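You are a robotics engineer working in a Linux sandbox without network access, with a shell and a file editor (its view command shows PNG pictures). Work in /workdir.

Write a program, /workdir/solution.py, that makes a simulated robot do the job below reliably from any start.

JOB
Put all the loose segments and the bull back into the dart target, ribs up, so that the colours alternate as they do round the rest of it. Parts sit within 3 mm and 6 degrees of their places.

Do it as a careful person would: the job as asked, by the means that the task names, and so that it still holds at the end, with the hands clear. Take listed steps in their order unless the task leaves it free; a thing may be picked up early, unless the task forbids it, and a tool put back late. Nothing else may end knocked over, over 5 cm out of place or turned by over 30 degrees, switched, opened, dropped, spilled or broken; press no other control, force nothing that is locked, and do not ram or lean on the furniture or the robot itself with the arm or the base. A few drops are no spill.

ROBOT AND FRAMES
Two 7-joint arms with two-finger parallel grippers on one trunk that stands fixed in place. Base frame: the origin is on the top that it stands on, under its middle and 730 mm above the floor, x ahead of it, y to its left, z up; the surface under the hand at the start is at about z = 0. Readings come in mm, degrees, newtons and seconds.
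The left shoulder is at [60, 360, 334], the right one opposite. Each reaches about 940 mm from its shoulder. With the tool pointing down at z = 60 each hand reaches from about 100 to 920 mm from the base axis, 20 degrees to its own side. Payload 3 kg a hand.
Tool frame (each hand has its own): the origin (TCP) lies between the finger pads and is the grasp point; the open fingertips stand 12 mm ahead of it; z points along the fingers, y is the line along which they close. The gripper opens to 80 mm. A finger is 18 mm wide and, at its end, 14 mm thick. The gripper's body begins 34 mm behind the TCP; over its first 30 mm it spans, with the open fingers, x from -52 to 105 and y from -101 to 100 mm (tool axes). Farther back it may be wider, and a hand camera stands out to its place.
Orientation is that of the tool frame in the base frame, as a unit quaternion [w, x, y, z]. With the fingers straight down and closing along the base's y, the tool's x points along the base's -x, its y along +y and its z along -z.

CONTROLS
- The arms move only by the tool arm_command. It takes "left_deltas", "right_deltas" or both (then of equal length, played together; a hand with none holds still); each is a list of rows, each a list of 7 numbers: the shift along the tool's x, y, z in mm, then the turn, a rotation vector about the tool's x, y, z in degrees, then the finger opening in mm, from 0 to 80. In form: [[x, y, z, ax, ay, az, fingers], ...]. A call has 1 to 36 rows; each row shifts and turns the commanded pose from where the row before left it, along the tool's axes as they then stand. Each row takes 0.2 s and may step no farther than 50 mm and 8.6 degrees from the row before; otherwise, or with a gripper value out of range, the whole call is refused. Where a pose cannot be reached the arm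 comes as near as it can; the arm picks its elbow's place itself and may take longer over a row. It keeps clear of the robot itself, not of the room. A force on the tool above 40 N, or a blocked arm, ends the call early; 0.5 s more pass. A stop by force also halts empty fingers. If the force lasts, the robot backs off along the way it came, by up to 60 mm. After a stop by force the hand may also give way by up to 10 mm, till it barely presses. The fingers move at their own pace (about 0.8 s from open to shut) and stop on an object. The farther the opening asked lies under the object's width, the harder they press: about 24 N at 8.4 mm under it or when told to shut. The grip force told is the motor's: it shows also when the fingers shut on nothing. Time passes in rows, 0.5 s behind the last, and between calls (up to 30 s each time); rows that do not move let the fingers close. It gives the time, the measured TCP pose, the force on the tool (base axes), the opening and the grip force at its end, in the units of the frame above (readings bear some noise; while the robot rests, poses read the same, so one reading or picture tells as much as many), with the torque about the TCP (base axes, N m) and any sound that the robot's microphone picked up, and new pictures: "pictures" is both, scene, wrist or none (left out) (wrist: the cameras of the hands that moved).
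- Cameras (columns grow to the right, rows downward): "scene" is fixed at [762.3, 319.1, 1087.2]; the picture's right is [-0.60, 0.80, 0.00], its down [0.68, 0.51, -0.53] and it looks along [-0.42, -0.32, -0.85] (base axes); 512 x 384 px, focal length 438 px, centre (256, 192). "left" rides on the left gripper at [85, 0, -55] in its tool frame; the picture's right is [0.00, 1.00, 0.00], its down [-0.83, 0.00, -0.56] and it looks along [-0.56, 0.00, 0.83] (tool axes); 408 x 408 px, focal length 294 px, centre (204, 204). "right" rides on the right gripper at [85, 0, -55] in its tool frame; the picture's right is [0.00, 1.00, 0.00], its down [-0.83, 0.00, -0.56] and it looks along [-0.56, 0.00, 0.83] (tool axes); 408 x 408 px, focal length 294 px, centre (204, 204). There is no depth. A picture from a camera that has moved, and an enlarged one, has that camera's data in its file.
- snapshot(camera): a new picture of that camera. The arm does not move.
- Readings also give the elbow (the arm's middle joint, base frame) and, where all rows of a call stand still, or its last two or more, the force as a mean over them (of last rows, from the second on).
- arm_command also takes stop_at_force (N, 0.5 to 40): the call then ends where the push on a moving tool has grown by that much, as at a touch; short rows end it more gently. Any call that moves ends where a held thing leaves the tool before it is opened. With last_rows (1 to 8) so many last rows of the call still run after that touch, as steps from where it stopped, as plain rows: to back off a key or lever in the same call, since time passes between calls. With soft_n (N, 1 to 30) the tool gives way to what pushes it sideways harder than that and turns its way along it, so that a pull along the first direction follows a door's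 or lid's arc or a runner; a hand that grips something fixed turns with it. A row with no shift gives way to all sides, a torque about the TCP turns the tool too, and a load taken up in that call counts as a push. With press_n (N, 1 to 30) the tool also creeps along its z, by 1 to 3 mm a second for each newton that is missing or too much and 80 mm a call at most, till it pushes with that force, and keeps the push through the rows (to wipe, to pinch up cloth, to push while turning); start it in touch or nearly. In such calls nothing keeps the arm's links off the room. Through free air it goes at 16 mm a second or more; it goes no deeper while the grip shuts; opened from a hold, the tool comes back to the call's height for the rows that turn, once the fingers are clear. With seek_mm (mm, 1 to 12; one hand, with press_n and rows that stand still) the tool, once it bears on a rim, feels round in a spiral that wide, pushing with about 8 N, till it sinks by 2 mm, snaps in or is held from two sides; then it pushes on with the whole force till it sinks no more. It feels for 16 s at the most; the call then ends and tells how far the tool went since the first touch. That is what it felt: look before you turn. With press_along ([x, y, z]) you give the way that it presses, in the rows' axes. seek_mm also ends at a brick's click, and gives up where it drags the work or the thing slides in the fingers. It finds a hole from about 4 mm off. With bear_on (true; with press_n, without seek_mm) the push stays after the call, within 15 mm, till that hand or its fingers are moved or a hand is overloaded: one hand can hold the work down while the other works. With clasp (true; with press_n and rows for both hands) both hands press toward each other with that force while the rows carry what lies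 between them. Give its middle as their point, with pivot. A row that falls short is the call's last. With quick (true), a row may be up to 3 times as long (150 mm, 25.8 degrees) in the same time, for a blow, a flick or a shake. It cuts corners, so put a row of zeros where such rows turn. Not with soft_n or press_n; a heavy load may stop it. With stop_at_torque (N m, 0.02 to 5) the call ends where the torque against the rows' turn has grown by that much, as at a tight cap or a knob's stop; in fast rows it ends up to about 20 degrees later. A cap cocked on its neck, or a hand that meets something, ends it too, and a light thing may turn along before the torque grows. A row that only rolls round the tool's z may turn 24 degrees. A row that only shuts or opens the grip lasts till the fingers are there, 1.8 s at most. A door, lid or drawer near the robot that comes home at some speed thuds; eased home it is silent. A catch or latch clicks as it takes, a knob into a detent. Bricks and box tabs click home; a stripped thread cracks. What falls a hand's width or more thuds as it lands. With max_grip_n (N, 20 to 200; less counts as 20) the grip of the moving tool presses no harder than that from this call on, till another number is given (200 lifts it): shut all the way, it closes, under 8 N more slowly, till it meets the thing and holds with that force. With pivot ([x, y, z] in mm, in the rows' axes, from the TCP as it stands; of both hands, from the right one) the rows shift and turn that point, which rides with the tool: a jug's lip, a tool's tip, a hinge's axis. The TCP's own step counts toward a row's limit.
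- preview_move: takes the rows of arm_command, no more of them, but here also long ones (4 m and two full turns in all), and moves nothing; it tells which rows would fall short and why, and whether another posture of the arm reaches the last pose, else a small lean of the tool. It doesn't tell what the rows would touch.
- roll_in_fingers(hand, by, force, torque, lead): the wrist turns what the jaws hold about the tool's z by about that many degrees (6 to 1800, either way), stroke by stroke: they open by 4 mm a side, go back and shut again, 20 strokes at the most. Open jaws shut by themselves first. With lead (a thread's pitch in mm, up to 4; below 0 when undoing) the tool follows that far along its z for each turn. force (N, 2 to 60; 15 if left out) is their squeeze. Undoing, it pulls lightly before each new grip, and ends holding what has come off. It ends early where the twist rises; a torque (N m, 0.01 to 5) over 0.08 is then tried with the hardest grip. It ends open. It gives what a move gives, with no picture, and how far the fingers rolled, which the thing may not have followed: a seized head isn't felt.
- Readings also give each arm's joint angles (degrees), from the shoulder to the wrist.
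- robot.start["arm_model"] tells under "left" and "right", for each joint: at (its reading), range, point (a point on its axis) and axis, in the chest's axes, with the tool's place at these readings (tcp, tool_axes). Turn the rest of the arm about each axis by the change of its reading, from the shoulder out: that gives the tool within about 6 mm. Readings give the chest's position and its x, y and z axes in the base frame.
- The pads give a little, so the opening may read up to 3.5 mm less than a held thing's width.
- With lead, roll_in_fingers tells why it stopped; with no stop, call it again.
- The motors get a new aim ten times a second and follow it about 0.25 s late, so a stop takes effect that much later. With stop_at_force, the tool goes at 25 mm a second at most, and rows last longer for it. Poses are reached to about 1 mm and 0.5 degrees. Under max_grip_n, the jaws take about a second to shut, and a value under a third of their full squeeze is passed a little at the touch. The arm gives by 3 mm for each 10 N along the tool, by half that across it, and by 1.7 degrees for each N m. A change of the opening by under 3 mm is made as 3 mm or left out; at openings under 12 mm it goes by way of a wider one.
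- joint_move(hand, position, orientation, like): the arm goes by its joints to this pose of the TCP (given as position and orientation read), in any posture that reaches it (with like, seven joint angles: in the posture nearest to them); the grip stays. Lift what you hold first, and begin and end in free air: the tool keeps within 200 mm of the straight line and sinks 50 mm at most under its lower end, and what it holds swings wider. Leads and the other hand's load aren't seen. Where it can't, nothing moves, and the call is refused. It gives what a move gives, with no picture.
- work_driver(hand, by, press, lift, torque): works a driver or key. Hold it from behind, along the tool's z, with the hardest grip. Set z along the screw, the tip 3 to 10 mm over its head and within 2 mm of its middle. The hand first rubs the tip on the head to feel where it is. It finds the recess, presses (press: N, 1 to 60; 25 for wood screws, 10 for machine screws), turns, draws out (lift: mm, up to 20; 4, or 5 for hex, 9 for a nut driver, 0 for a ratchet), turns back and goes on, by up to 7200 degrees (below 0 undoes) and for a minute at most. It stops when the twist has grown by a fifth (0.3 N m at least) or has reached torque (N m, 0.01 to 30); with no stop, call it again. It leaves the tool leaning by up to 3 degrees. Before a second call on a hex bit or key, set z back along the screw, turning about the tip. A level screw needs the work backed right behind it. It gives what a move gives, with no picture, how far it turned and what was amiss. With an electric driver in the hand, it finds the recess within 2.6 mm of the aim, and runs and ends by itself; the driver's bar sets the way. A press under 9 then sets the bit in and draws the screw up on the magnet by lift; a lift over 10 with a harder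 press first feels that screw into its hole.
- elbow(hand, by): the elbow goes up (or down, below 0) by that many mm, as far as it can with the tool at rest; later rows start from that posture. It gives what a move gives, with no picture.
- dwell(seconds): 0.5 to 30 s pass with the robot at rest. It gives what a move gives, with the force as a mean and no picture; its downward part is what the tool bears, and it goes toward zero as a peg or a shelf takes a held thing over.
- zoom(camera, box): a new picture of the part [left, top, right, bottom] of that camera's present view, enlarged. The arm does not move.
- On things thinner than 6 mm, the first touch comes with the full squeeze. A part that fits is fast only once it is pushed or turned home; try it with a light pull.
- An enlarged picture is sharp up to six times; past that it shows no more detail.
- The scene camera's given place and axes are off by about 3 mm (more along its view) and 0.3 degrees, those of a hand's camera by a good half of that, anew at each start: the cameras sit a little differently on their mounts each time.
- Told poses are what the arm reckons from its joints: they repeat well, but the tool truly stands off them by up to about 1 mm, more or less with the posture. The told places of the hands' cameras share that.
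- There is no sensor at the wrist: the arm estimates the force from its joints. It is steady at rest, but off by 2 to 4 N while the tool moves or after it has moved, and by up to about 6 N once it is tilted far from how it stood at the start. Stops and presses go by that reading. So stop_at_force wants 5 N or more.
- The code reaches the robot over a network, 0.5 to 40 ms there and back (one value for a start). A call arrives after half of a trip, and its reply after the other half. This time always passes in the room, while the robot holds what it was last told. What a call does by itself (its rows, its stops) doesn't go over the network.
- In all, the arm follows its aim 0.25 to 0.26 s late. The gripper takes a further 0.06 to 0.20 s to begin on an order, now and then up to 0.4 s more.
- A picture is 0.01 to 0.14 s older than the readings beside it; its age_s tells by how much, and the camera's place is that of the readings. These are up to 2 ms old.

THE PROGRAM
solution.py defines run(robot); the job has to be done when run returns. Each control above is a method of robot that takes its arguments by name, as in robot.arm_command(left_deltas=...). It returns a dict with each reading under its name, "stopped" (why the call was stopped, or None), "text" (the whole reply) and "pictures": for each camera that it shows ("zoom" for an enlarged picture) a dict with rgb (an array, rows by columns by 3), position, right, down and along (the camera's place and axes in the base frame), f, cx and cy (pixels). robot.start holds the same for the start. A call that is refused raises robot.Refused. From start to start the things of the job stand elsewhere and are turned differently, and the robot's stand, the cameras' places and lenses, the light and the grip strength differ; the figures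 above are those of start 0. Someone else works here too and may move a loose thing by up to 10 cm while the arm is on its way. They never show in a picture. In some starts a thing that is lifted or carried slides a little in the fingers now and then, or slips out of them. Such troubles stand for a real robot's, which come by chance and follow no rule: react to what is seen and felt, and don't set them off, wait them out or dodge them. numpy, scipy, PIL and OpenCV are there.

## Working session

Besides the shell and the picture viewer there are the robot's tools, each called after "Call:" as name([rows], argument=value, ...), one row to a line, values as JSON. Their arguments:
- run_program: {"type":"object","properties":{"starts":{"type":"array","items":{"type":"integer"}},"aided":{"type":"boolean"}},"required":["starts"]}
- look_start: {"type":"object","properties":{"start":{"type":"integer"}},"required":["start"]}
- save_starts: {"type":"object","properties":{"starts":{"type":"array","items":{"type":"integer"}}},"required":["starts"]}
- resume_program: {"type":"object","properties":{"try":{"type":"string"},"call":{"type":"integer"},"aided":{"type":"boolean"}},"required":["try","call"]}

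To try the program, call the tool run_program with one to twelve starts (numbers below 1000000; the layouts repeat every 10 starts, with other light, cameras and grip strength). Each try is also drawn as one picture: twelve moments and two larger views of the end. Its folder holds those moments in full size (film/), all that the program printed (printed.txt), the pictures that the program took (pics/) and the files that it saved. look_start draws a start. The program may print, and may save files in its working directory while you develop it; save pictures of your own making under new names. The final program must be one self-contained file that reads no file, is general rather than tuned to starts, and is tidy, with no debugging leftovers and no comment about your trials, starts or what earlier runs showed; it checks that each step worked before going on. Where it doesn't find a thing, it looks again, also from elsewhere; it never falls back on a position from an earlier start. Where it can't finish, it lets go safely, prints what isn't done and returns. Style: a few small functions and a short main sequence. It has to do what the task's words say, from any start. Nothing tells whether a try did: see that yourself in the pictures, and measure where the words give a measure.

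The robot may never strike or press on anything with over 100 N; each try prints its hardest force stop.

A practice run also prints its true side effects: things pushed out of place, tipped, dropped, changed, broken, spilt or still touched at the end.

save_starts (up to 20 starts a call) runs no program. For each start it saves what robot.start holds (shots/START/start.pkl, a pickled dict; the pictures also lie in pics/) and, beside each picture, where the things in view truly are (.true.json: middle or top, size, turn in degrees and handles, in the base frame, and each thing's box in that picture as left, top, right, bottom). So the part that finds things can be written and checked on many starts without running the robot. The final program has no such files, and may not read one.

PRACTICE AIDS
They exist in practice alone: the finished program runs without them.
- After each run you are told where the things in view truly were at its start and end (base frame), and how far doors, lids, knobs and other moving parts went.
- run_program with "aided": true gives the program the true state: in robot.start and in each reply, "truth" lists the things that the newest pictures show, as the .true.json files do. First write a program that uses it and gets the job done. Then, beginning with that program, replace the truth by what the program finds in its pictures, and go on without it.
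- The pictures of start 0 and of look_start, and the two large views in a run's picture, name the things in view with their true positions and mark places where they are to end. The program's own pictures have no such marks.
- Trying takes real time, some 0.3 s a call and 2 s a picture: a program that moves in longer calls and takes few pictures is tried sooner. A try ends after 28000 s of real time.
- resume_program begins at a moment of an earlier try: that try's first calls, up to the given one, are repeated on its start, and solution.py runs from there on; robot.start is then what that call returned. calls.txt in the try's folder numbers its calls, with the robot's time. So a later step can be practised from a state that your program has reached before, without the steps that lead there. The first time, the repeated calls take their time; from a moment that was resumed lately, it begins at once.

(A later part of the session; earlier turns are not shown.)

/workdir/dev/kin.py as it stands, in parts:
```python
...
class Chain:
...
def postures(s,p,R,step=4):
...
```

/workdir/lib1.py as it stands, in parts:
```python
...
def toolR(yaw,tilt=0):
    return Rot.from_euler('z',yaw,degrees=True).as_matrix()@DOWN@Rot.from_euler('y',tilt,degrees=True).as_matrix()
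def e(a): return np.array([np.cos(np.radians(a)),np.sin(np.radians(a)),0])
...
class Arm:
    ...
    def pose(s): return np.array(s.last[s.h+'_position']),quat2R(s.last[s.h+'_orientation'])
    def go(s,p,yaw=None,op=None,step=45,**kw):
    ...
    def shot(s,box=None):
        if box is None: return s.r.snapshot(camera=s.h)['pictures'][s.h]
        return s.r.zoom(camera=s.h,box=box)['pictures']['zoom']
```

View /workdir/pics/a.png

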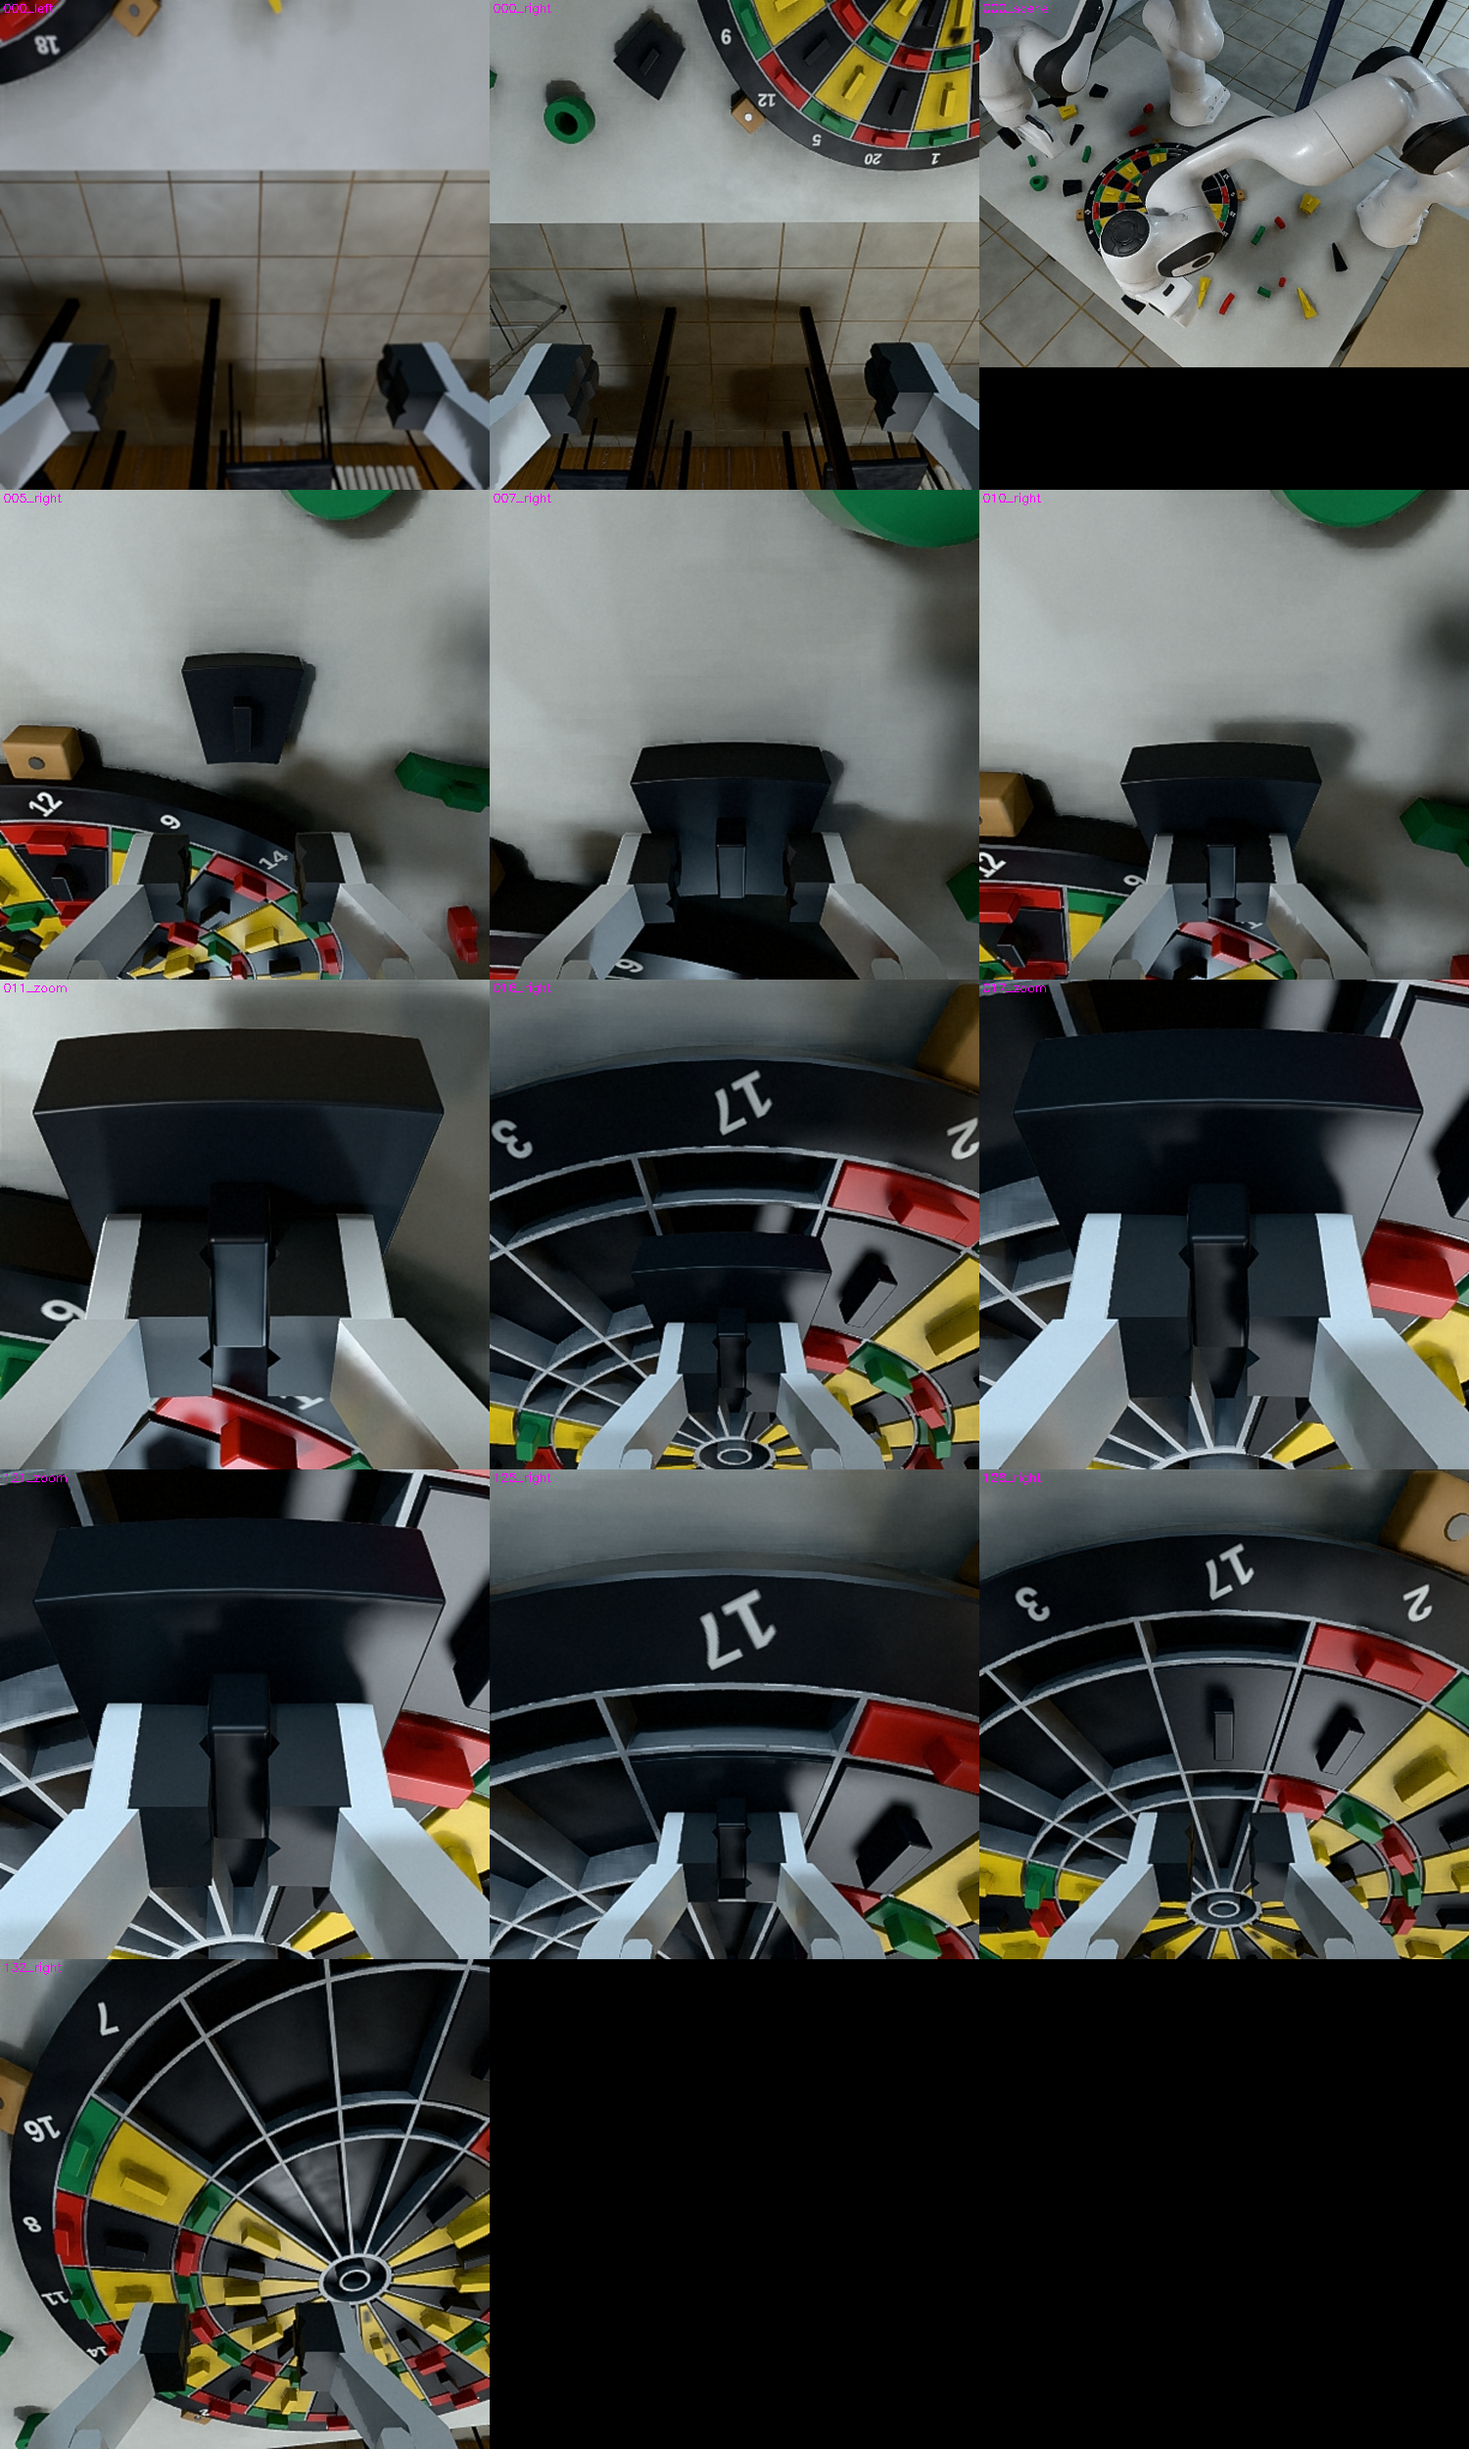

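```bash
cd /workdir; cat dev/kin.py lib1.py > solution.py; cat >> solution.py <<'EOF'
def run(robot):
    P={}
    L=Arm(robot,'left');A=Arm(robot,'right'); ch={h:Chain(robot.start,h) for h in ('left','right')}
    L.go([330,480,420],20)
    C=np.array([400,-191,0.])
    def jm(A,p,yaw):
        c=ch[A.h]; R=toolR(yaw); q=c.postures(np.array(p,float),R,1); q=q[((q>c.range[:,0]+3)&(q<c.range[:,1]-3)).all(1)]
        like=q[(abs(q[:,2])+abs(q[:,4])).argmin()]; o=Rot.from_matrix(R).as_quat()
        A.last=robot.joint_move(hand=A.h,position=list(map(float,p)),orientation=[float(o[3]),*map(float,o[:3])],like=list(map(float,like)))
        A.p,A.R,A.yaw=np.array(p,float),R,yaw; print('jm',A.pose()[0]-p,like,A.last['stopped'])
    def trial(A,name,c,yaw,off,tyaw,r,ang,pyaw,op,zg=29):
        g=np.array([*c,0])+e(yaw+90)*off
        A.go([*A.p[:2],170]); jm(A,g+Z*170,tyaw); A.go(g+Z*100,tyaw,op); P[name+'_look']=A.shot()
        A.go(g+Z*zg); P[name+'_open']=A.shot()
        A.go(g+Z*zg,op=0); print(name,'grip',A.last[A.h+'_grip_width'],A.last[A.h+'_finger_force'],A.last[A.h+'_force'])
        A.go(g+Z*(zg+35)); P[name+'_held']=A.shot(); P[name+'_heldz']=A.shot([104,190,304,390])
        t=C+e(ang)*r
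        A.go(g+Z*170); jm(A,t+Z*170,pyaw); A.go(t+Z*(zg+36)); P[name+'_hover']=A.shot(); P[name+'_hoverz']=A.shot([104,190,304,390])
        print(A.last[A.h+'_joint angles'])
        for o in ((0,0),(1,0),(-1,0),(0,1),(0,-1.5),(1.5,1.5),(-1.5,-2),(2.5,-1),(-2.5,1)):
            u=t+e(ang)*o[0]+e(ang+90)*o[1]
            A.go(u+Z*(zg+32),pyaw);A.go(u+Z*(zg+24)); p0=A.pose()[0]; t0=A.last['time']
            A.last=robot.arm_command(**{A.h+'_deltas':[[0,0,0,0,0,0,0]]*3},press_n=6,seek_mm=4); A.p,A.R=A.pose(); p1=A.p
            print(name,o,'told',np.array([(p0-t)@e(ang),(p0-t)@e(ang+90)]),np.array([(p1-t)@e(ang),(p1-t)@e(ang+90)]),'bottom %.1f'%(p1[2]-zg),A.last[A.h+'_force'],A.last[A.h+'_grip_width'],'t %.1f'%(A.last['time']-t0),A.last['stopped'],A.last['text'].split('\n')[-1][:200])
            A.go([*A.p[:2],zg+32])
        A.go(t+Z*(zg+36)); P[name+'_hoverz2']=A.shot([104,190,304,390])
        A.go(t+Z*(zg+24));A.last=robot.arm_command(**{A.h+'_deltas':[[0,0,0,0,0,0,0]]*3},press_n=6,seek_mm=4); A.p,A.R=A.pose(); print(A.pose()[0]-t); P[name+'_in']=A.shot()
        A.go(A.p,op=op-16); A.go(A.p+Z*50); P[name+'_done']=A.shot()
    try:
        trial(A,'wide',[515,-446],-132,.7,138,151.5,153,-27,30)
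        trial(A,'narrow',[373,-590],116,11.7,26,76.5,189,9,30)
        trial(A,'short',[527,-621],63,.5,63,115,171,81,30)
        trial(A,'long',[405,-503],34,1,34,188,153,63,30)
        trial(A,'ring',[569,-536.5],0,0,0,0,0,0,66)
        A.go([*A.p[:2],170]);jm(A,[330,-480,420],-20)
        trial(L,'plug',[386,218],0,0,0,0,0,-40,36,39.5)
    finally: pickle.dump(P,open('p.pkl','wb'))
EOF
```

```text
(no output)
```

Call:
run_program(starts=[0], aided=true)

```text
start 0: the program ran to its end; ended at 674 s after 357 calls; force stops 2, the hardest at 40 N; side effects: none; picture: runs/009_start0/film.png
truly, at the start (base frame, mm): narrow segment middle [393.0, 293.0, 13.0], turned -33.0 degrees; short ring segment middle [527.0, -621.0, 13.0], turned 63.0 degrees; wide segment middle [138.0, 152.0, 13.0], turned 94.0 degrees; long ring segment middle [309.0, 91.0, 13.0], turned 7.0 degrees; narrow segment middle [373.0, -590.0, 13.0], turned 116.0 degrees; short ring segment middle [146.0, -476.0, 13.0], turned 172.0 degrees; wide segment middle [515.0, -446.0, 13.0], turned -132.0 degrees; long ring segment middle [239.0, -439.0, 13.0], turned -22.0 degrees; narrow segment middle [531.0, 67.0, 13.0], turned 116.0 degrees; short ring segment middle [433.0, 195.0, 13.0], turned -78.0 degrees; wide segment middle [320.0, -684.0, 13.0], turned -115.0 degrees; long ring segment middle [405.0, -503.0, 13.0], turned 34.0 degrees; narrow segment middle [232.0, 299.0, 13.0], turned -44.0 degrees; short ring segment middle [240.0, 117.0, 13.0], turned 70.0 degrees; wide segment middle [191.0, -670.0, 13.0], turned -159.0 degrees; long ring segment middle [516.0, 135.0, 13.0], turned -174.0 degrees
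truly, at the end (base frame, mm): narrow segment middle [393.0, 293.0, 13.0], turned -33.0 degrees; short ring segment middle [279.0, -172.0, 30.0], turned 99.0 degrees; wide segment middle [138.0, 152.0, 13.0], turned 94.0 degrees; long ring segment middle [309.0, 91.0, 13.0], turned 7.0 degrees; narrow segment middle [336.0, -200.0, 21.0], turned 99.0 degrees; short ring segment middle [146.0, -476.0, 13.0], turned 172.0 degrees; wide segment middle [266.0, -122.0, 21.0], turned 63.0 degrees; long ring segment middle [239.0, -439.0, 13.0], turned -22.0 degrees; narrow segment middle [531.0, 67.0, 13.0], turned 116.0 degrees; short ring segment middle [433.0, 195.0, 13.0], turned -78.0 degrees; wide segment middle [320.0, -684.0, 13.0], turned -115.0 degrees; long ring segment middle [234.0, -105.0, 21.0], turned 63.0 degrees; narrow segment middle [232.0, 299.0, 13.0], turned -44.0 degrees; short ring segment middle [240.0, 117.0, 13.0], turned 70.0 degrees; wide segment middle [191.0, -670.0, 13.0], turned -159.0 degrees; long ring segment middle [516.0, 135.0, 13.0], turned -174.0 degrees
es; the commanded pose is now the measured one stopped in row 3 (left hand): it sank and bears again, or is held from two sides; the commanded pose is now the measured one
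plug (-1, 0) told [-0.6 -0.1] [-0.2  0.5] bottom 7.9 [0.1, 0.2, 1.0] 15.0 t 3.1 stopped in row 3 (left hand): it sank and bears again, or is held from two sides; the commanded pose is now the measured one stopped in row 3 (left hand): it sank and bears again, or is held from two sides; the commanded pose is now the measured one
plug (0, 1) told [0.5 0.7] [-0.3  0.3] bottom 7.4 [0.5, -0.1, 0.7] 15.0 t 8.5 stopped in row 3 (left hand): it sank and bears again, or is held from two sides; the commanded pose is now the measured one stopped in row 3 (left hand): it sank and bears again, or is held from two sides; the commanded pose is now the measured one
plug (0, -1.5) told [ 0.2 -2.2] [0.1 1.1] bottom 7.3 [0.1, -0.8, 1.3] 15.0 t 7.1 stopped in row 3 (left hand): it sank and bears again, or is held from two sides; the commanded pose is now the measured one stopped in row 3 (left hand): it sank and bears again, or is held from two sides; the commanded pose is now the measured one
plug (1.5, 1.5) told [1.6 1.6] [0.9 0.7] bottom 7.2 [0.4, 0.9, 2.6] 15.0 t 4.1 stopped in row 3 (left hand): it sank and bears again, or is held from two sides; the commanded pose is now the measured one stopped in row 3 (left hand): it sank and bears again, or is held from two sides; the commanded pose is now the measured one
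plug (-1.5, -2) told [-1.6 -2.1] [0.4 0.5] bottom 6.9 [-0.9, 1.1, 1.6] 15.0 t 7.2 stopped in row 3 (left hand): it sank and bears again, or is held from two sides; the commanded pose is now the measured one stopped in row 3 (left hand): it sank and bears again, or is held from two sides; the commanded pose is now the measured one
plug (2.5, -1) told [ 2.6 -1.8] [0.5 1. ] bottom 6.8 [0.8, 0.5, 3.0] 15.0 t 6.7 stopped in row 3 (left hand): it sank and bears again, or is held from two sides; the commanded pose is now the measured one stopped in row 3 (left hand): it sank and bears again, or is held from two sides; the commanded pose is now the measured one
plug (-2.5, 1) told [-2.4  1.2] [0.4 0.2] bottom 6.6 [-0.4, 0.7, 0.1] 15.0 t 5.3 stopped in row 3 (left hand): it sank and bears again, or is held from two sides; the commanded pose is now the measured one stopped in row 3 (left hand): it sank and bears again, or is held from two sides; the commanded pose is now the measured one
[-2.   2.8 46.7]
```

```bash
cd /workdir; sed -e 's/stopped in row [0-9]* ([a-z]* hand): //g; s/; the commanded pose is now the measured one.*//' runs/009_start0/printed.txt | cut -c1-230; python3 -c "
import pickle,numpy as np,cv2
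P=pickle.load(open('runs/009_start0/p.pkl','rb'))
rows=[np.hstack([cv2.resize(P[n+'_'+k]['rgb'],(300,300),interpolation=cv2.INTER_AREA) for k in ('look','held','hover','hoverz2','in','done')]) for n in ('narrow','short','long','ring','plug')]
cv2.imwrite('pics/a.png',np.vstack(rows)[...,::-1])"
```

```text
jm [-0.02  0.07 -0.2 ] [  -3.9     1.6    -6.82  144.14    0.34   34.28 -149.  ] None
wide grip 7.4 24.6 [1.1, 0.6, 0.1]
jm [-0.11  0.32  0.1 ] [ 48.87 -23.34   0.45 170.95   0.33  32.39  76.  ] None
[45.1, 3.3, 3.6, 170.3, -1.7, 6.2, 77.0]
wide (0, 0) told [-0.02 -0.15] [-0.19 -1.58] bottom 8.0 [0.2, -0.6, 0.3] 7.4 t 6.6 it sank and bears again, or is held from two sides
wide (1, 0) told [ 1.5  -0.27] [-0.65 -0.46] bottom 7.8 [1.4, 0.1, -0.9] 7.4 t 7.8 it sank and bears again, or is held from two sides
wide (-1, 0) told [-1.09 -0.47] [ 0.56 -0.19] bottom 8.0 [1.8, -0.4, 1.6] 7.4 t 16.5 it sank and bears again, or is held from two sides
wide (0, 1) told [-0.21  0.88] [-0.11 -0.64] bottom 7.6 [1.8, -0.3, 0.5] 7.4 t 4.6 it sank and bears again, or is held from two sides
wide (0, -1.5) told [ 0.03 -1.35] [-0.42 -1.13] bottom 7.6 [0.4, -1.2, 0.9] 7.4 t 9.2 it sank and bears again, or is held from two sides
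wide (1.5, 1.5) told [1.4  1.25] [ 0.17 -1.4 ] bottom 7.6 [1.4, -0.9, -0.1] 7.4 t 5.2 it sank and bears again, or is held from two sides
wide (-1.5, -2) told [-1.67 -1.77] [ 0.3  -1.22] bottom 7.3 [0.8, -0.6, 0.8] 7.4 t 4.8 it sank and bears again, or is held from two sides
wide (2.5, -1) told [ 2.57 -0.62] [ 0.11 -0.41] bottom 7.4 [0.6, -0.8, -0.2] 7.4 t 5.0 it sank and bears again, or is held from two sides
wide (-2.5, 1) told [-2.    1.09] [-0.38 -0.78] bottom 7.4 [0.8, -0.6, 0.1] 7.4 t 8.1 it sank and bears again, or is held from two sides
[ 0.59  1.52 36.5 ]
jm [-0.48 -0.47  0.1 ] [-38.37 -10.61   0.54 158.85   0.19  31.77 -64.  ] None
narrow grip 7.4 24.0 [1.0, -1.4, 0.7]
jm [-0.54  0.27  0.1 ] [ 57.65 -28.08 -34.27 171.   -26.9   35.86  40.  ] None
[67.7, 3.8, -31.9, 170.8, 17.1, 6.4, 10.0]
narrow (0, 0) told [-0.08 -0.16] [-0.75 -0.56] bottom 8.0 [-3.1, 4.6, 4.1] 7.4 t 18.9 None chest axes: [[1.0, 0.0, 0.0], [0.0, 1.0, 0.0], [0.0, 0.0, 1.0]]
narrow (1, 0) told [-0.16  1.27] [ 0.78 -1.1 ] bottom 7.9 [0.2, 0.0, 2.6] 7.4 t 8.0 it sank and bears again, or is held from two sides
narrow (-1, 0) told [-1.62  0.39] [-0.02 -0.37] bottom 7.8 [1.1, -0.8, -0.4] 7.4 t 4.8 it sank and bears again, or is held from two sides
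narrow (0, 1) told [0.15 1.33] [ 0.73 -1.4 ] bottom 7.5 [1.5, 0.5, 1.6] 7.4 t 10.3 it sank and bears again, or is held from two sides
narrow (0, -1.5) told [-0.68 -1.38] [-0.79 -0.75] bottom 7.5 [-6.8, 2.2, 4.2] 7.4 t 18.9 None chest axes: [[1.0, 0.0, 0.0], [0.0, 1.0, 0.0], [0.0, 0.0, 1.0]]
narrow (1.5, 1.5) told [0.01 2.97] [ 1.02 -0.84] bottom 7.2 [1.5, -0.3, 0.5] 7.4 t 11.5 it sank and bears again, or is held from two sides
narrow (-1.5, -2) told [-1.2  -2.11] [ 0.58 -0.46] bottom 7.3 [1.2, 0.5, 0.3] 7.4 t 10.4 it sank and bears again, or is held from two sides
narrow (2.5, -1) told [ 2.04 -0.8 ] [-0.13 -1.06] bottom 7.4 [0.9, 0.8, -0.1] 7.4 t 5.5 it sank and bears again, or is held from two sides
narrow (-2.5, 1) told [-2.28  1.31] [-0.18 -0.75] bottom 7.2 [1.1, 0.4, -0.9] 7.4 t 11.6 it sank and bears again, or is held from two sides
[-1.04  1.47 36.4 ]
jm [-0.25 -0.43  0.2 ] [-30.13  11.53   0.92 130.22  -0.29  38.27 -92.  ] None
short grip 7.4 24.3 [1.4, 0.1, 0.3]
jm [-0.02  0.21 -0.3 ] [ 84.55 -42.35 -58.3  170.84 -50.82  47.69  -7.  ] None
STOP None [ 286.42 -173.01   65.  ] [ 286.3 -173.3   71.6]
[122.5, -2.7, -89.9, 173.4, -22.2, 7.0, -26.5]
STOP None [ 286.42 -173.01   61.  ] [ 286.4 -174.    70. ]
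STOP None [ 286.42 -173.01   53.  ] [ 286.  -173.5   68.4]
short (0, 0) told [0.33 0.55] [0.24 0.53] bottom 39.2 [0.7, -0.3, -0.5] 7.4 t 0.8 the arm was blocked (arm near the robot's body)
STOP None [ 286.1 -173.5   61. ] [ 286.1 -173.5   68.2]
STOP None [ 285.43 -172.85   61.  ] [ 286.1 -173.5   68.2]
STOP None [ 285.43 -172.85   53.  ] [ 286.1 -173.5   68.2]
short (1, 0) told [0.24 0.53] [-1.58 -0.77] bottom 36.3 [0.4, 0.5, -0.3] 7.4 t 12.5 None stops so far: 1
STOP the arm was blocked (arm near the robot's body)
STOP None [ 287.4  -173.17   61.  ] [ 288.5 -171.9   65.8]
STOP None [ 287.4  -173.17   53.  ] [ 289.8 -171.4   66.4]
short (-1, 0) told [-3.09 -2.12] [-3.17 -2.23] bottom 37.5 [0.4, 0.3, 0.4] 7.4 t 0.7 the arm was blocked (arm near the robot's body)
STOP None [ 289.9 -171.3   61. ] [ 289.9 -171.3   66.5]
STOP None [ 286.26 -174.     61.  ] [ 289.9 -171.3   66.5]
STOP None [ 286.26 -174.     53.  ] [ 289.9 -171.3   66.5]
short (0, 1) told [-3.17 -2.23] [-3.09 -2.12] bottom 37.5 [0.4, 0.3, 0.4] 7.4 t 0.7 the arm was blocked (arm near the robot's body)
STOP None [ 289.8 -171.4   61. ] [ 289.9 -171.4   66.5]
STOP None [ 286.65 -171.53   61.  ] [ 289.9 -171.3   66.5]
STOP None [ 286.65 -171.53   53.  ] [ 289.9 -171.3   66.5]
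short (0, -1.5) told [-3.17 -2.23] [-3.17 -2.23] bottom 37.5 [0.5, 0.3, 0.4] 7.4 t 0.7 the arm was blocked (arm near the robot's body)
STOP None [ 289.9 -171.3   61. ] [ 289.9 -171.3   66.5]
STOP None [ 284.7  -174.26   61.  ] [ 289.9 -171.3   66.5]
STOP None [ 284.7  -174.26   53.  ] [ 289.9 -171.3   66.5]
short (1.5, 1.5) told [-3.17 -2.23] [-3.17 -2.23] bottom 37.5 [0.4, 0.3, 0.5] 7.4 t 0.7 the arm was blocked (arm near the robot's body)
STOP None [ 289.9 -171.3   61. ] [ 289.9 -171.3   66.5]
STOP None [ 288.21 -171.27   61.  ] [ 289.9 -171.3   66.5]
STOP None [ 288.21 -171.27   53.  ] [ 289.8 -171.3   66.5]
short (-1.5, -2) told [-3.07 -2.22] [-3.19 -2.14] bottom 37.5 [0.4, 0.3, 0.4] 7.4 t 0.7 the arm was blocked (arm near the robot's body)
STOP None [ 289.9 -171.4   61. ] [ 289.9 -171.3   66.5]
STOP None [ 284.1  -171.63   61.  ] [ 289.9 -171.3   66.5]
STOP None [ 284.1  -171.63   53.  ] [ 289.9 -171.3   66.5]
short (2.5, -1) told [-3.17 -2.23] [-3.17 -2.23] bottom 37.5 [0.4, 0.4, 0.4] 7.4 t 0.7 the arm was blocked (arm near the robot's body)
STOP None [ 289.9 -171.3   61. ] [ 289.9 -171.3   66.5]
STOP None [ 288.73 -174.39   61.  ] [ 289.9 -171.3   66.5]
STOP None [ 288.73 -174.39   53.  ] [ 289.9 -171.3   66.5]
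short (-2.5, 1) told [-3.17 -2.23] [-3.17 -2.23] bottom 37.5 [0.4, 0.4, 0.4] 7.4 t 0.7 the arm was blocked (arm near the robot's body)
STOP None [ 289.9 -171.3   61. ] [ 289.9 -171.3   66.5]
STOP None [ 286.42 -173.01   65.  ] [ 289.9 -171.3   66.5]
STOP None [ 286.42 -173.01   53.  ] [ 289.9 -171.4   66.5]
[ 3.48  1.71 66.5 ]
STOP None [ 289.9 -171.3  116.5] [ 289.9 -171.    69.1]
STOP None [ 289.9 -171.   170. ] [ 290.1 -171.    70.2]
jm [ 0.36 -0.03 -0.3 ] [-21.05 -12.36  -1.51 160.71  -0.61  31.66 -56.  ] None
long grip 7.4 24.0 [1.0, 0.1, -0.1]
jm [ 0.11 -0.35  0.4 ] [ 28.16 -28.35  35.2  170.97  27.7   36.08 -26.  ] None
[14.3, 4.0, 35.4, 170.7, -20.5, 6.5, 7.1]
long (0, 0) told [ 0.19 -0.18] [ 2.61 -0.52] bottom 8.0 [1.3, -0.3, 0.6] 7.4 t 7.4 it sank and bears again, or is held from two sides
long (1, 0) told [ 1.4  -0.35] [ 2.03 -0.03] bottom 7.9 [1.2, -0.2, 1.4] 7.4 t 11.3 it sank and bears again, or is held from two sides
long (-1, 0) told [-1.11  0.17] [ 0.33 -0.9 ] bottom 8.1 [1.0, 0.2, 0.9] 7.4 t 5.0 it sank and bears again, or is held from two sides
long (0, 1) told [0.23 0.4 ] [ 0.47 -1.39] bottom 8.9 [1.0, 0.8, 0.0] 7.4 t 5.3 it sank and bears again, or is held from two sides
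long (0, -1.5) told [-0.1  -2.46] [-0.07 -0.99] bottom 7.8 [-5.0, 2.6, 9.4] 7.4 t 19.0 None stops so far: 10
STOP None [ 233.  -104.8   61. ] [ 235.2 -106.2   59.5]
long (1.5, 1.5) told [1.08 1.39] [2.63 3.41] bottom 18.7 [0.1, -0.3, 3.9] 7.4 t 17.3 None stops so far: 10
long (-1.5, -2) told [-1.22 -2.47] [ 0.53 -2.82] bottom 12.2 [0.4, -0.5, 0.2] 7.4 t 4.1 it sank and bears again, or is held from two sides
long (2.5, -1) told [ 2.97 -0.79] [-0.2  -0.94] bottom 8.8 [-1.3, 0.7, 0.8] 7.4 t 11.6 it sank and bears again, or is held from two sides
long (-2.5, 1) told [-2.36  0.65] [ 1.01 -1.11] bottom 8.4 [1.3, 0.6, -0.1] 7.4 t 11.1 it sank and bears again, or is held from two sides
[ 0.31  1.05 36.6 ]
jm [ 0.6  1.4 -0.4] [-19.69  12.11   0.56 129.34  -0.19  38.55 -19.  ] None
ring grip 41.3 24.0 [1.1, -0.8, -0.9]
jm [-0.4 -0.5 -0.1] [ 24.93 -11.2    1.6  159.47   0.59  31.73  26.  ] None
[23.6, 9.6, 2.3, 158.9, -1.4, 11.5, 27.2]
ring (0, 0) told [-0.2 -0. ] [-0.7  1.1] bottom 7.5 [0.5, -0.3, 0.6] 41.3 t 4.6 it sank and bears again, or is held from two sides
ring (1, 0) told [0.9 0. ] [-0.2  1.4] bottom 7.5 [1.5, -1.1, -0.3] 41.3 t 4.8 it sank and bears again, or is held from two sides
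ring (-1, 0) told [-1.   0.2] [-0.5  0.5] bottom 7.5 [1.4, -0.3, -0.1] 41.3 t 2.5 the force on the tool passed its limit at 40 N (the readings are from after the stop)
ring (0, 1) told [-0.8  0.5] [-1.8  0.8] bottom 7.3 [3.0, 0.6, 0.1] 41.3 t 6.3 it sank and bears again, or is held from two sides
ring (0, -1.5) told [-0.2 -1.5] [-0.2  0.4] bottom 7.5 [1.2, 0.6, 0.4] 41.3 t 5.1 it sank and bears again, or is held from two sides
ring (1.5, 1.5) told [1.5 2.1] [-1.4  1.6] bottom 7.4 [1.5, -0.4, 0.3] 41.3 t 6.4 it sank and bears again, or is held from two sides
ring (-1.5, -2) told [-1.1 -1.7] [-0.7  1.5] bottom 7.4 [1.9, 0.1, -1.2] 41.3 t 7.0 it sank and bears again, or is held from two sides
ring (2.5, -1) told [ 2.3 -0.7] [-1.9  1.1] bottom 7.4 [0.3, -0.9, 4.5] 41.3 t 6.6 it sank and bears again, or is held from two sides
ring (-2.5, 1) told [-2.2  1.3] [-1.6  0.8] bottom 7.4 [0.7, -0.1, 1.1] 41.3 t 4.1 it sank and bears again, or is held from two sides
[ 0.   0.7 36.5]
jm [-0.4  0.   0.1] [-24.02 -49.03   0.03 147.76   0.03  81.28  -4.  ] None
jm [0.1 0.3 0.2] [ 24.67 -15.33  -1.26 163.72  -0.64  31.6   24.  ] None
plug grip 15.0 24.0 [0.3, 0.2, -0.3]
jm [-0.1 -0.2 -0.4] [ 59.07  27.81  -0.82 104.63   0.52  47.56  18.  ] None
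[57.7, 37.4, 0.6, 104.6, -0.7, 37.7, 18.9]
plug (0, 0) told [0.3 0.2] [0.3 0.7] bottom 7.8 [0.0, 1.7, -0.4] 15.0 t 3.7 it sank and bears again, or is held from two sides
plug (1, 0) told [ 1.  -0.5] [0.2 0.3] bottom 8.1 [0.4, 1.4, 2.2] 15.0 t 3.5 it sank and bears again, or is held from two sides
plug (-1, 0) told [-0.6 -0.1] [-0.2  0.5] bottom 7.9 [0.1, 0.2, 1.0] 15.0 t 3.1 it sank and bears again, or is held from two sides
plug (0, 1) told [0.5 0.7] [-0.3  0.3] bottom 7.4 [0.5, -0.1, 0.7] 15.0 t 8.5 it sank and bears again, or is held from two sides
plug (0, -1.5) told [ 0.2 -2.2] [0.1 1.1] bottom 7.3 [0.1, -0.8, 1.3] 15.0 t 7.1 it sank and bears again, or is held from two sides
plug (1.5, 1.5) told [1.6 1.6] [0.9 0.7] bottom 7.2 [0.4, 0.9, 2.6] 15.0 t 4.1 it sank and bears again, or is held from two sides
plug (-1.5, -2) told [-1.6 -2.1] [0.4 0.5] bottom 6.9 [-0.9, 1.1, 1.6] 15.0 t 7.2 it sank and bears again, or is held from two sides
plug (2.5, -1) told [ 2.6 -1.8] [0.5 1. ] bottom 6.8 [0.8, 0.5, 3.0] 15.0 t 6.7 it sank and bears again, or is held from two sides
plug (-2.5, 1) told [-2.4  1.2] [0.4 0.2] bottom 6.6 [-0.4, 0.7, 0.1] 15.0 t 5.3 it sank and bears again, or is held from two sides
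[-2.   2.8 46.7]
```

View /workdir/pics/a.png

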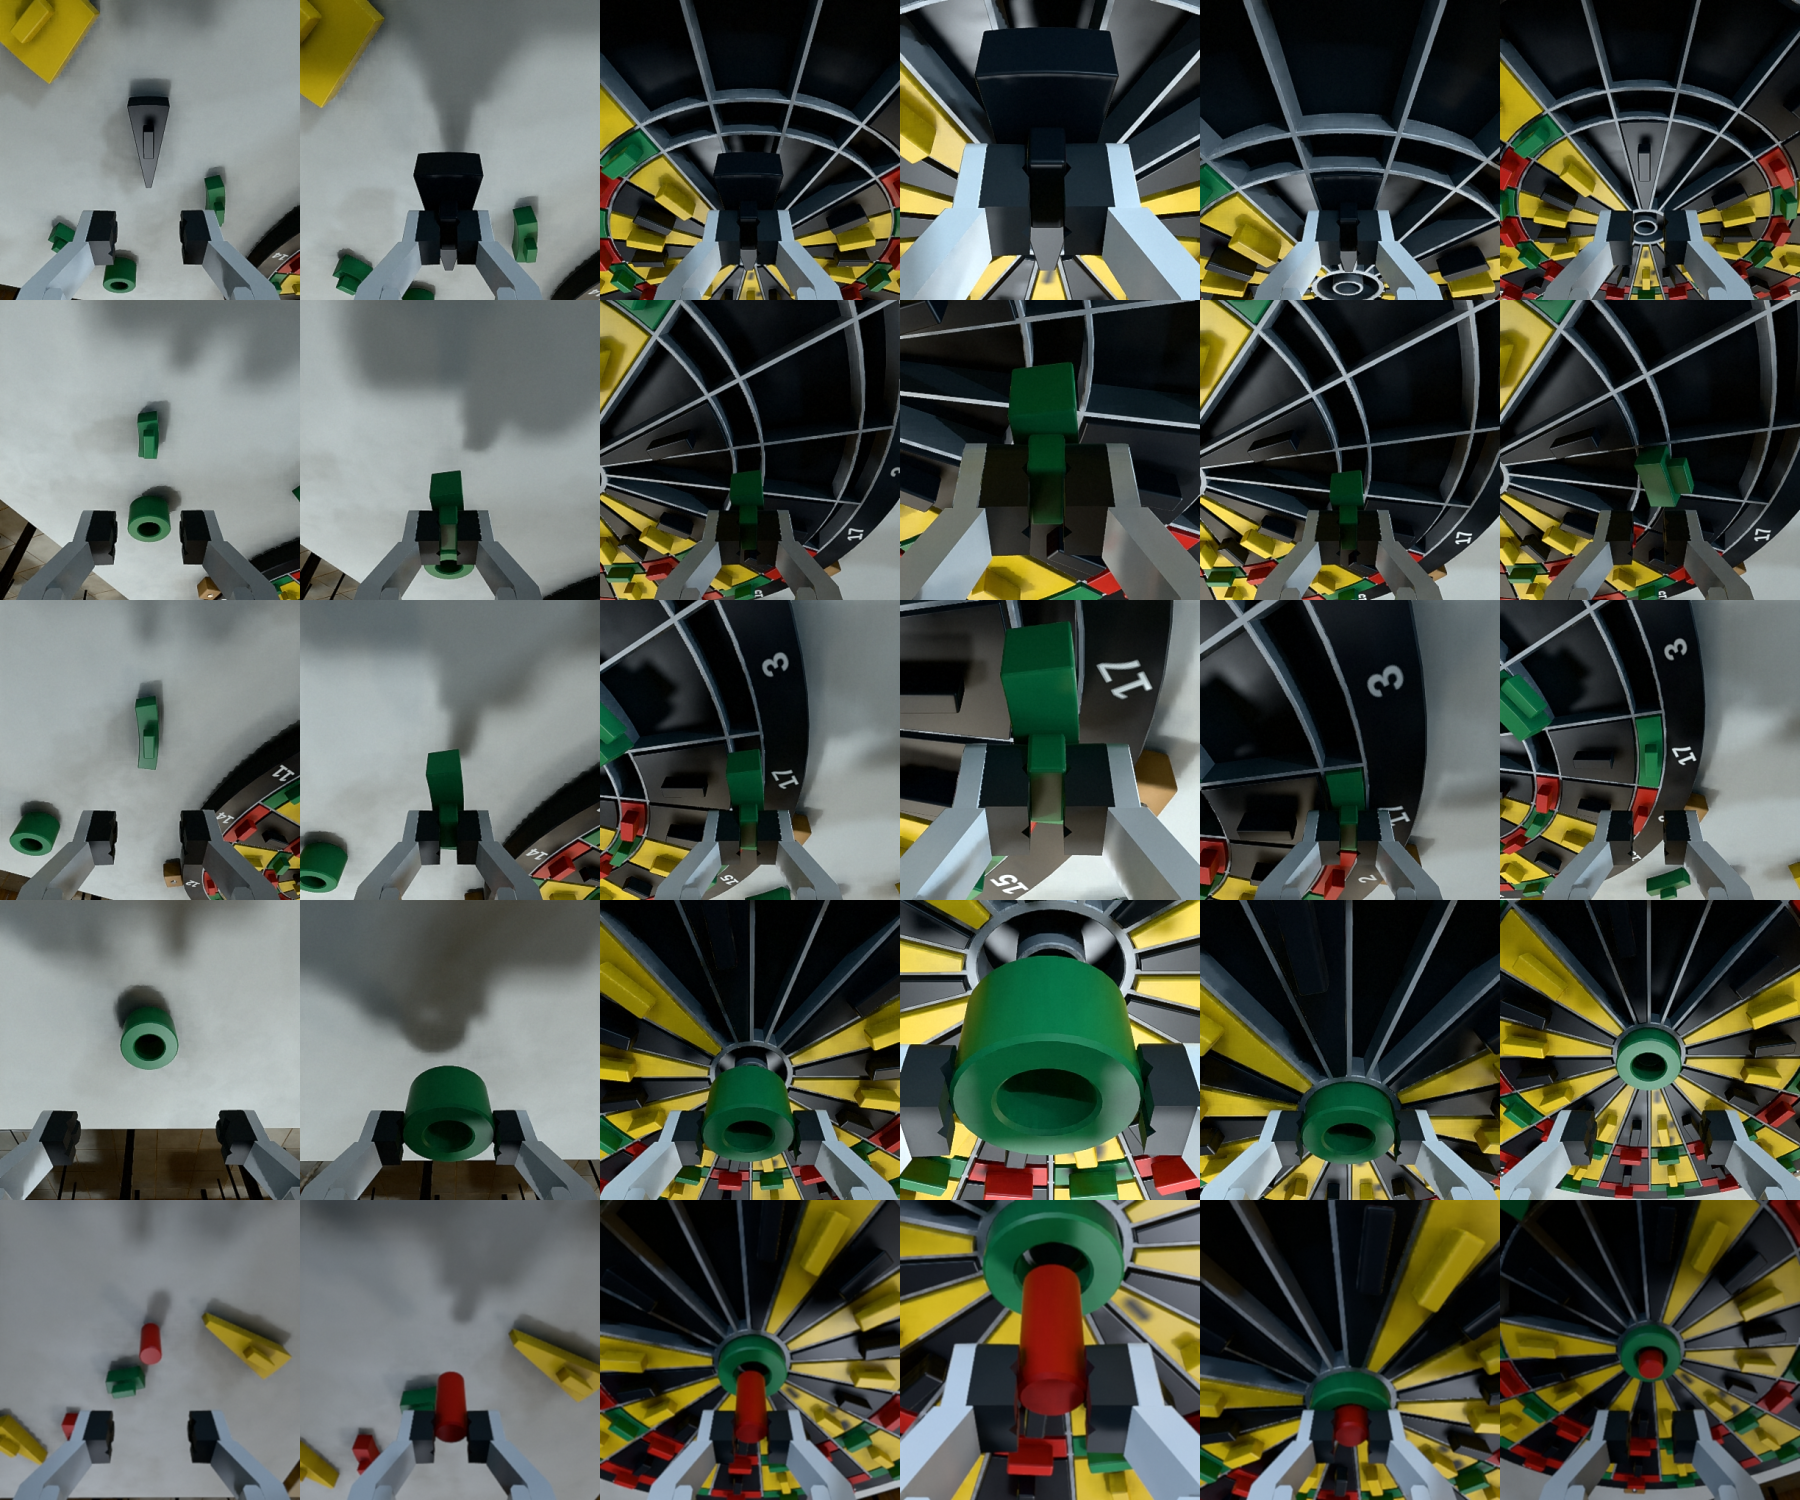

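```bash
cd /workdir; python3 - <<'EOF'
import pickle,json,glob,numpy as np
np.set_printoptions(precision=3,suppress=True,linewidth=200)
d=pickle.load(open('shots/0/start.pkl','rb'))
for k,v in d['arm_model']['right'].items(): print(k,np.array(v).tolist())
print(d['arm_model']['left']['range'])
p=d['pictures']['left']; print({k:v for k,v in p.items() if k!='rgb'})
sizes={}
for s in range(20):
    for f in glob.glob(f'shots/{s}/pics/*.true.json'):
        for t in json.load(open(f))['things']: sizes.setdefault((t['name'],tuple(t['size']),t['centre'][2]),set()).add(s)
for k,v in sizes.items(): print(k,sorted(v))
for s in range(10):
    d=pickle.load(open(f'shots/{s}/start.pkl','rb')); print(s,d['left_position'],d['right_position'],d['chest position'],round(d['pictures']['left']['f']),round(d['pictures']['right']['f']))
EOF
cat runs/009_start0/calls.txt | sed -n 1,12p | cut -c1-200
```

```text
at [-2.4, -7.93, 1.05, 128.48, 0.17, 59.45, -1.47]
range [[-164.0, 164.0], [-99.0, 99.0], [-164.0, 164.0], [6.0, 174.0], [-164.0, 164.0], [-33.0, 179.0], [-209.0, 119.0]]
point [[60.0, -360.0, 0.0], [60.0, -360.0, 0.0], [16.4, -358.2, 313.0], [98.1, -360.1, 324.4], [470.6, -369.2, 200.3], [470.6, -369.2, 200.3], [558.6, -371.5, 93.3]]
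axis [[0.0, 0.0, 1.0], [0.0418, 0.9991, 0.0], [-0.1379, 0.0058, 0.9904], [0.0237, 0.9997, -0.0025], [0.8609, -0.0217, -0.5082], [0.0252, 0.9997, 0.0], [0.0001, 0.0, -1.0]]
slides [False, False, False, False, False, False, False]
tcp [558.6, -371.5, -6.7]
tool_axes [[-1.0, -0.0004, -0.0001], [-0.0004, 1.0, 0.0], [0.0001, 0.0, -1.0]]
[[-164.0, 164.0], [-99.0, 99.0], [-164.0, 164.0], [6.0, 174.0], [-164.0, 164.0], [-33.0, 179.0], [-209.0, 119.0]]
{'position': array([563.4,  58.3, 333.3]), 'right': array([-0.001,  1.   , -0.002]), 'down': array([0.827, 0.001, 0.563]), 'along': array([ 0.563, -0.001, -0.827]), 'f': 293.8, 'cx': 204.0, 'cy': 204.0, 'age_s': 0.026}
('narrow segment', (30.0, 79.0, 26.0), 13.0) [0, 1, 2, 3, 4, 5, 6, 7, 8, 9, 10, 11, 12, 13, 14, 15, 16, 17, 18, 19]
('short ring segment', (35.0, 16.0, 26.0), 13.0) [0, 1, 2, 3, 4, 5, 6, 7, 8, 9, 10, 11, 12, 13, 14, 15, 16, 17, 18, 19]
('wide segment', (53.0, 53.0, 26.0), 13.0) [0, 1, 2, 3, 4, 5, 6, 7, 8, 9, 10, 11, 12, 13, 14, 15, 16, 17, 18, 19]
('long ring segment', (58.0, 17.0, 26.0), 13.0) [0, 1, 2, 3, 4, 5, 6, 7, 8, 9, 10, 11, 12, 13, 14, 15, 16, 17, 18, 19]
('bull ring', (42.0, 42.0, 26.0), 13.0) [11, 13]
0 [648.5, 58.1, 278.1] [558.7, -371.3, 327.4] [-0.0, 0.1, 334.2] 294 294
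1 [522.2, -2.7, 255.1] [104.8, -777.4, 295.3] [0.1, -0.1, 334.0] 294 294
2 [576.4, 19.8, 285.7] [414.3, -428.7, 356.6] [0.1, -0.1, 334.0] 294 294
3 [594.5, 34.9, 323.2] [531.9, -422.9, 287.3] [-0.2, -0.1, 333.9] 294 294
4 [649.3, 16.7, 326.9] [477.1, -487.2, 357.2] [0.2, 0.2, 333.8] 294 294
5 [430.4, 502.8, 349.6] [666.1, 11.4, 268.8] [0.1, 0.1, 334.0] 294 294
6 [583.0, 75.9, 324.0] [604.3, -348.5, 279.9] [0.1, -0.1, 333.9] 294 294
7 [541.1, -13.5, 299.9] [97.8, -778.5, 278.4] [0.0, 0.0, 334.1] 294 294
8 [598.8, 224.2, 350.2] [514.4, -204.6, 295.6] [-0.0, 0.0, 334.2] 294 294
9 [647.0, -3.3, 353.4] [505.1, -443.3, 269.6] [-0.1, 0.2, 333.8] 294 294
1 3.1 s arm_command
2 4.5 s arm_command
3 8.7 s joint_move
4 10.1 s arm_command
5 10.1 s snapshot
6 11.1 s arm_command
7 11.1 s snapshot
8 12.2 s arm_command
9 13.1 s arm_command
10 13.1 s snapshot
11 13.2 s zoom
12 14.3 s arm_command
```

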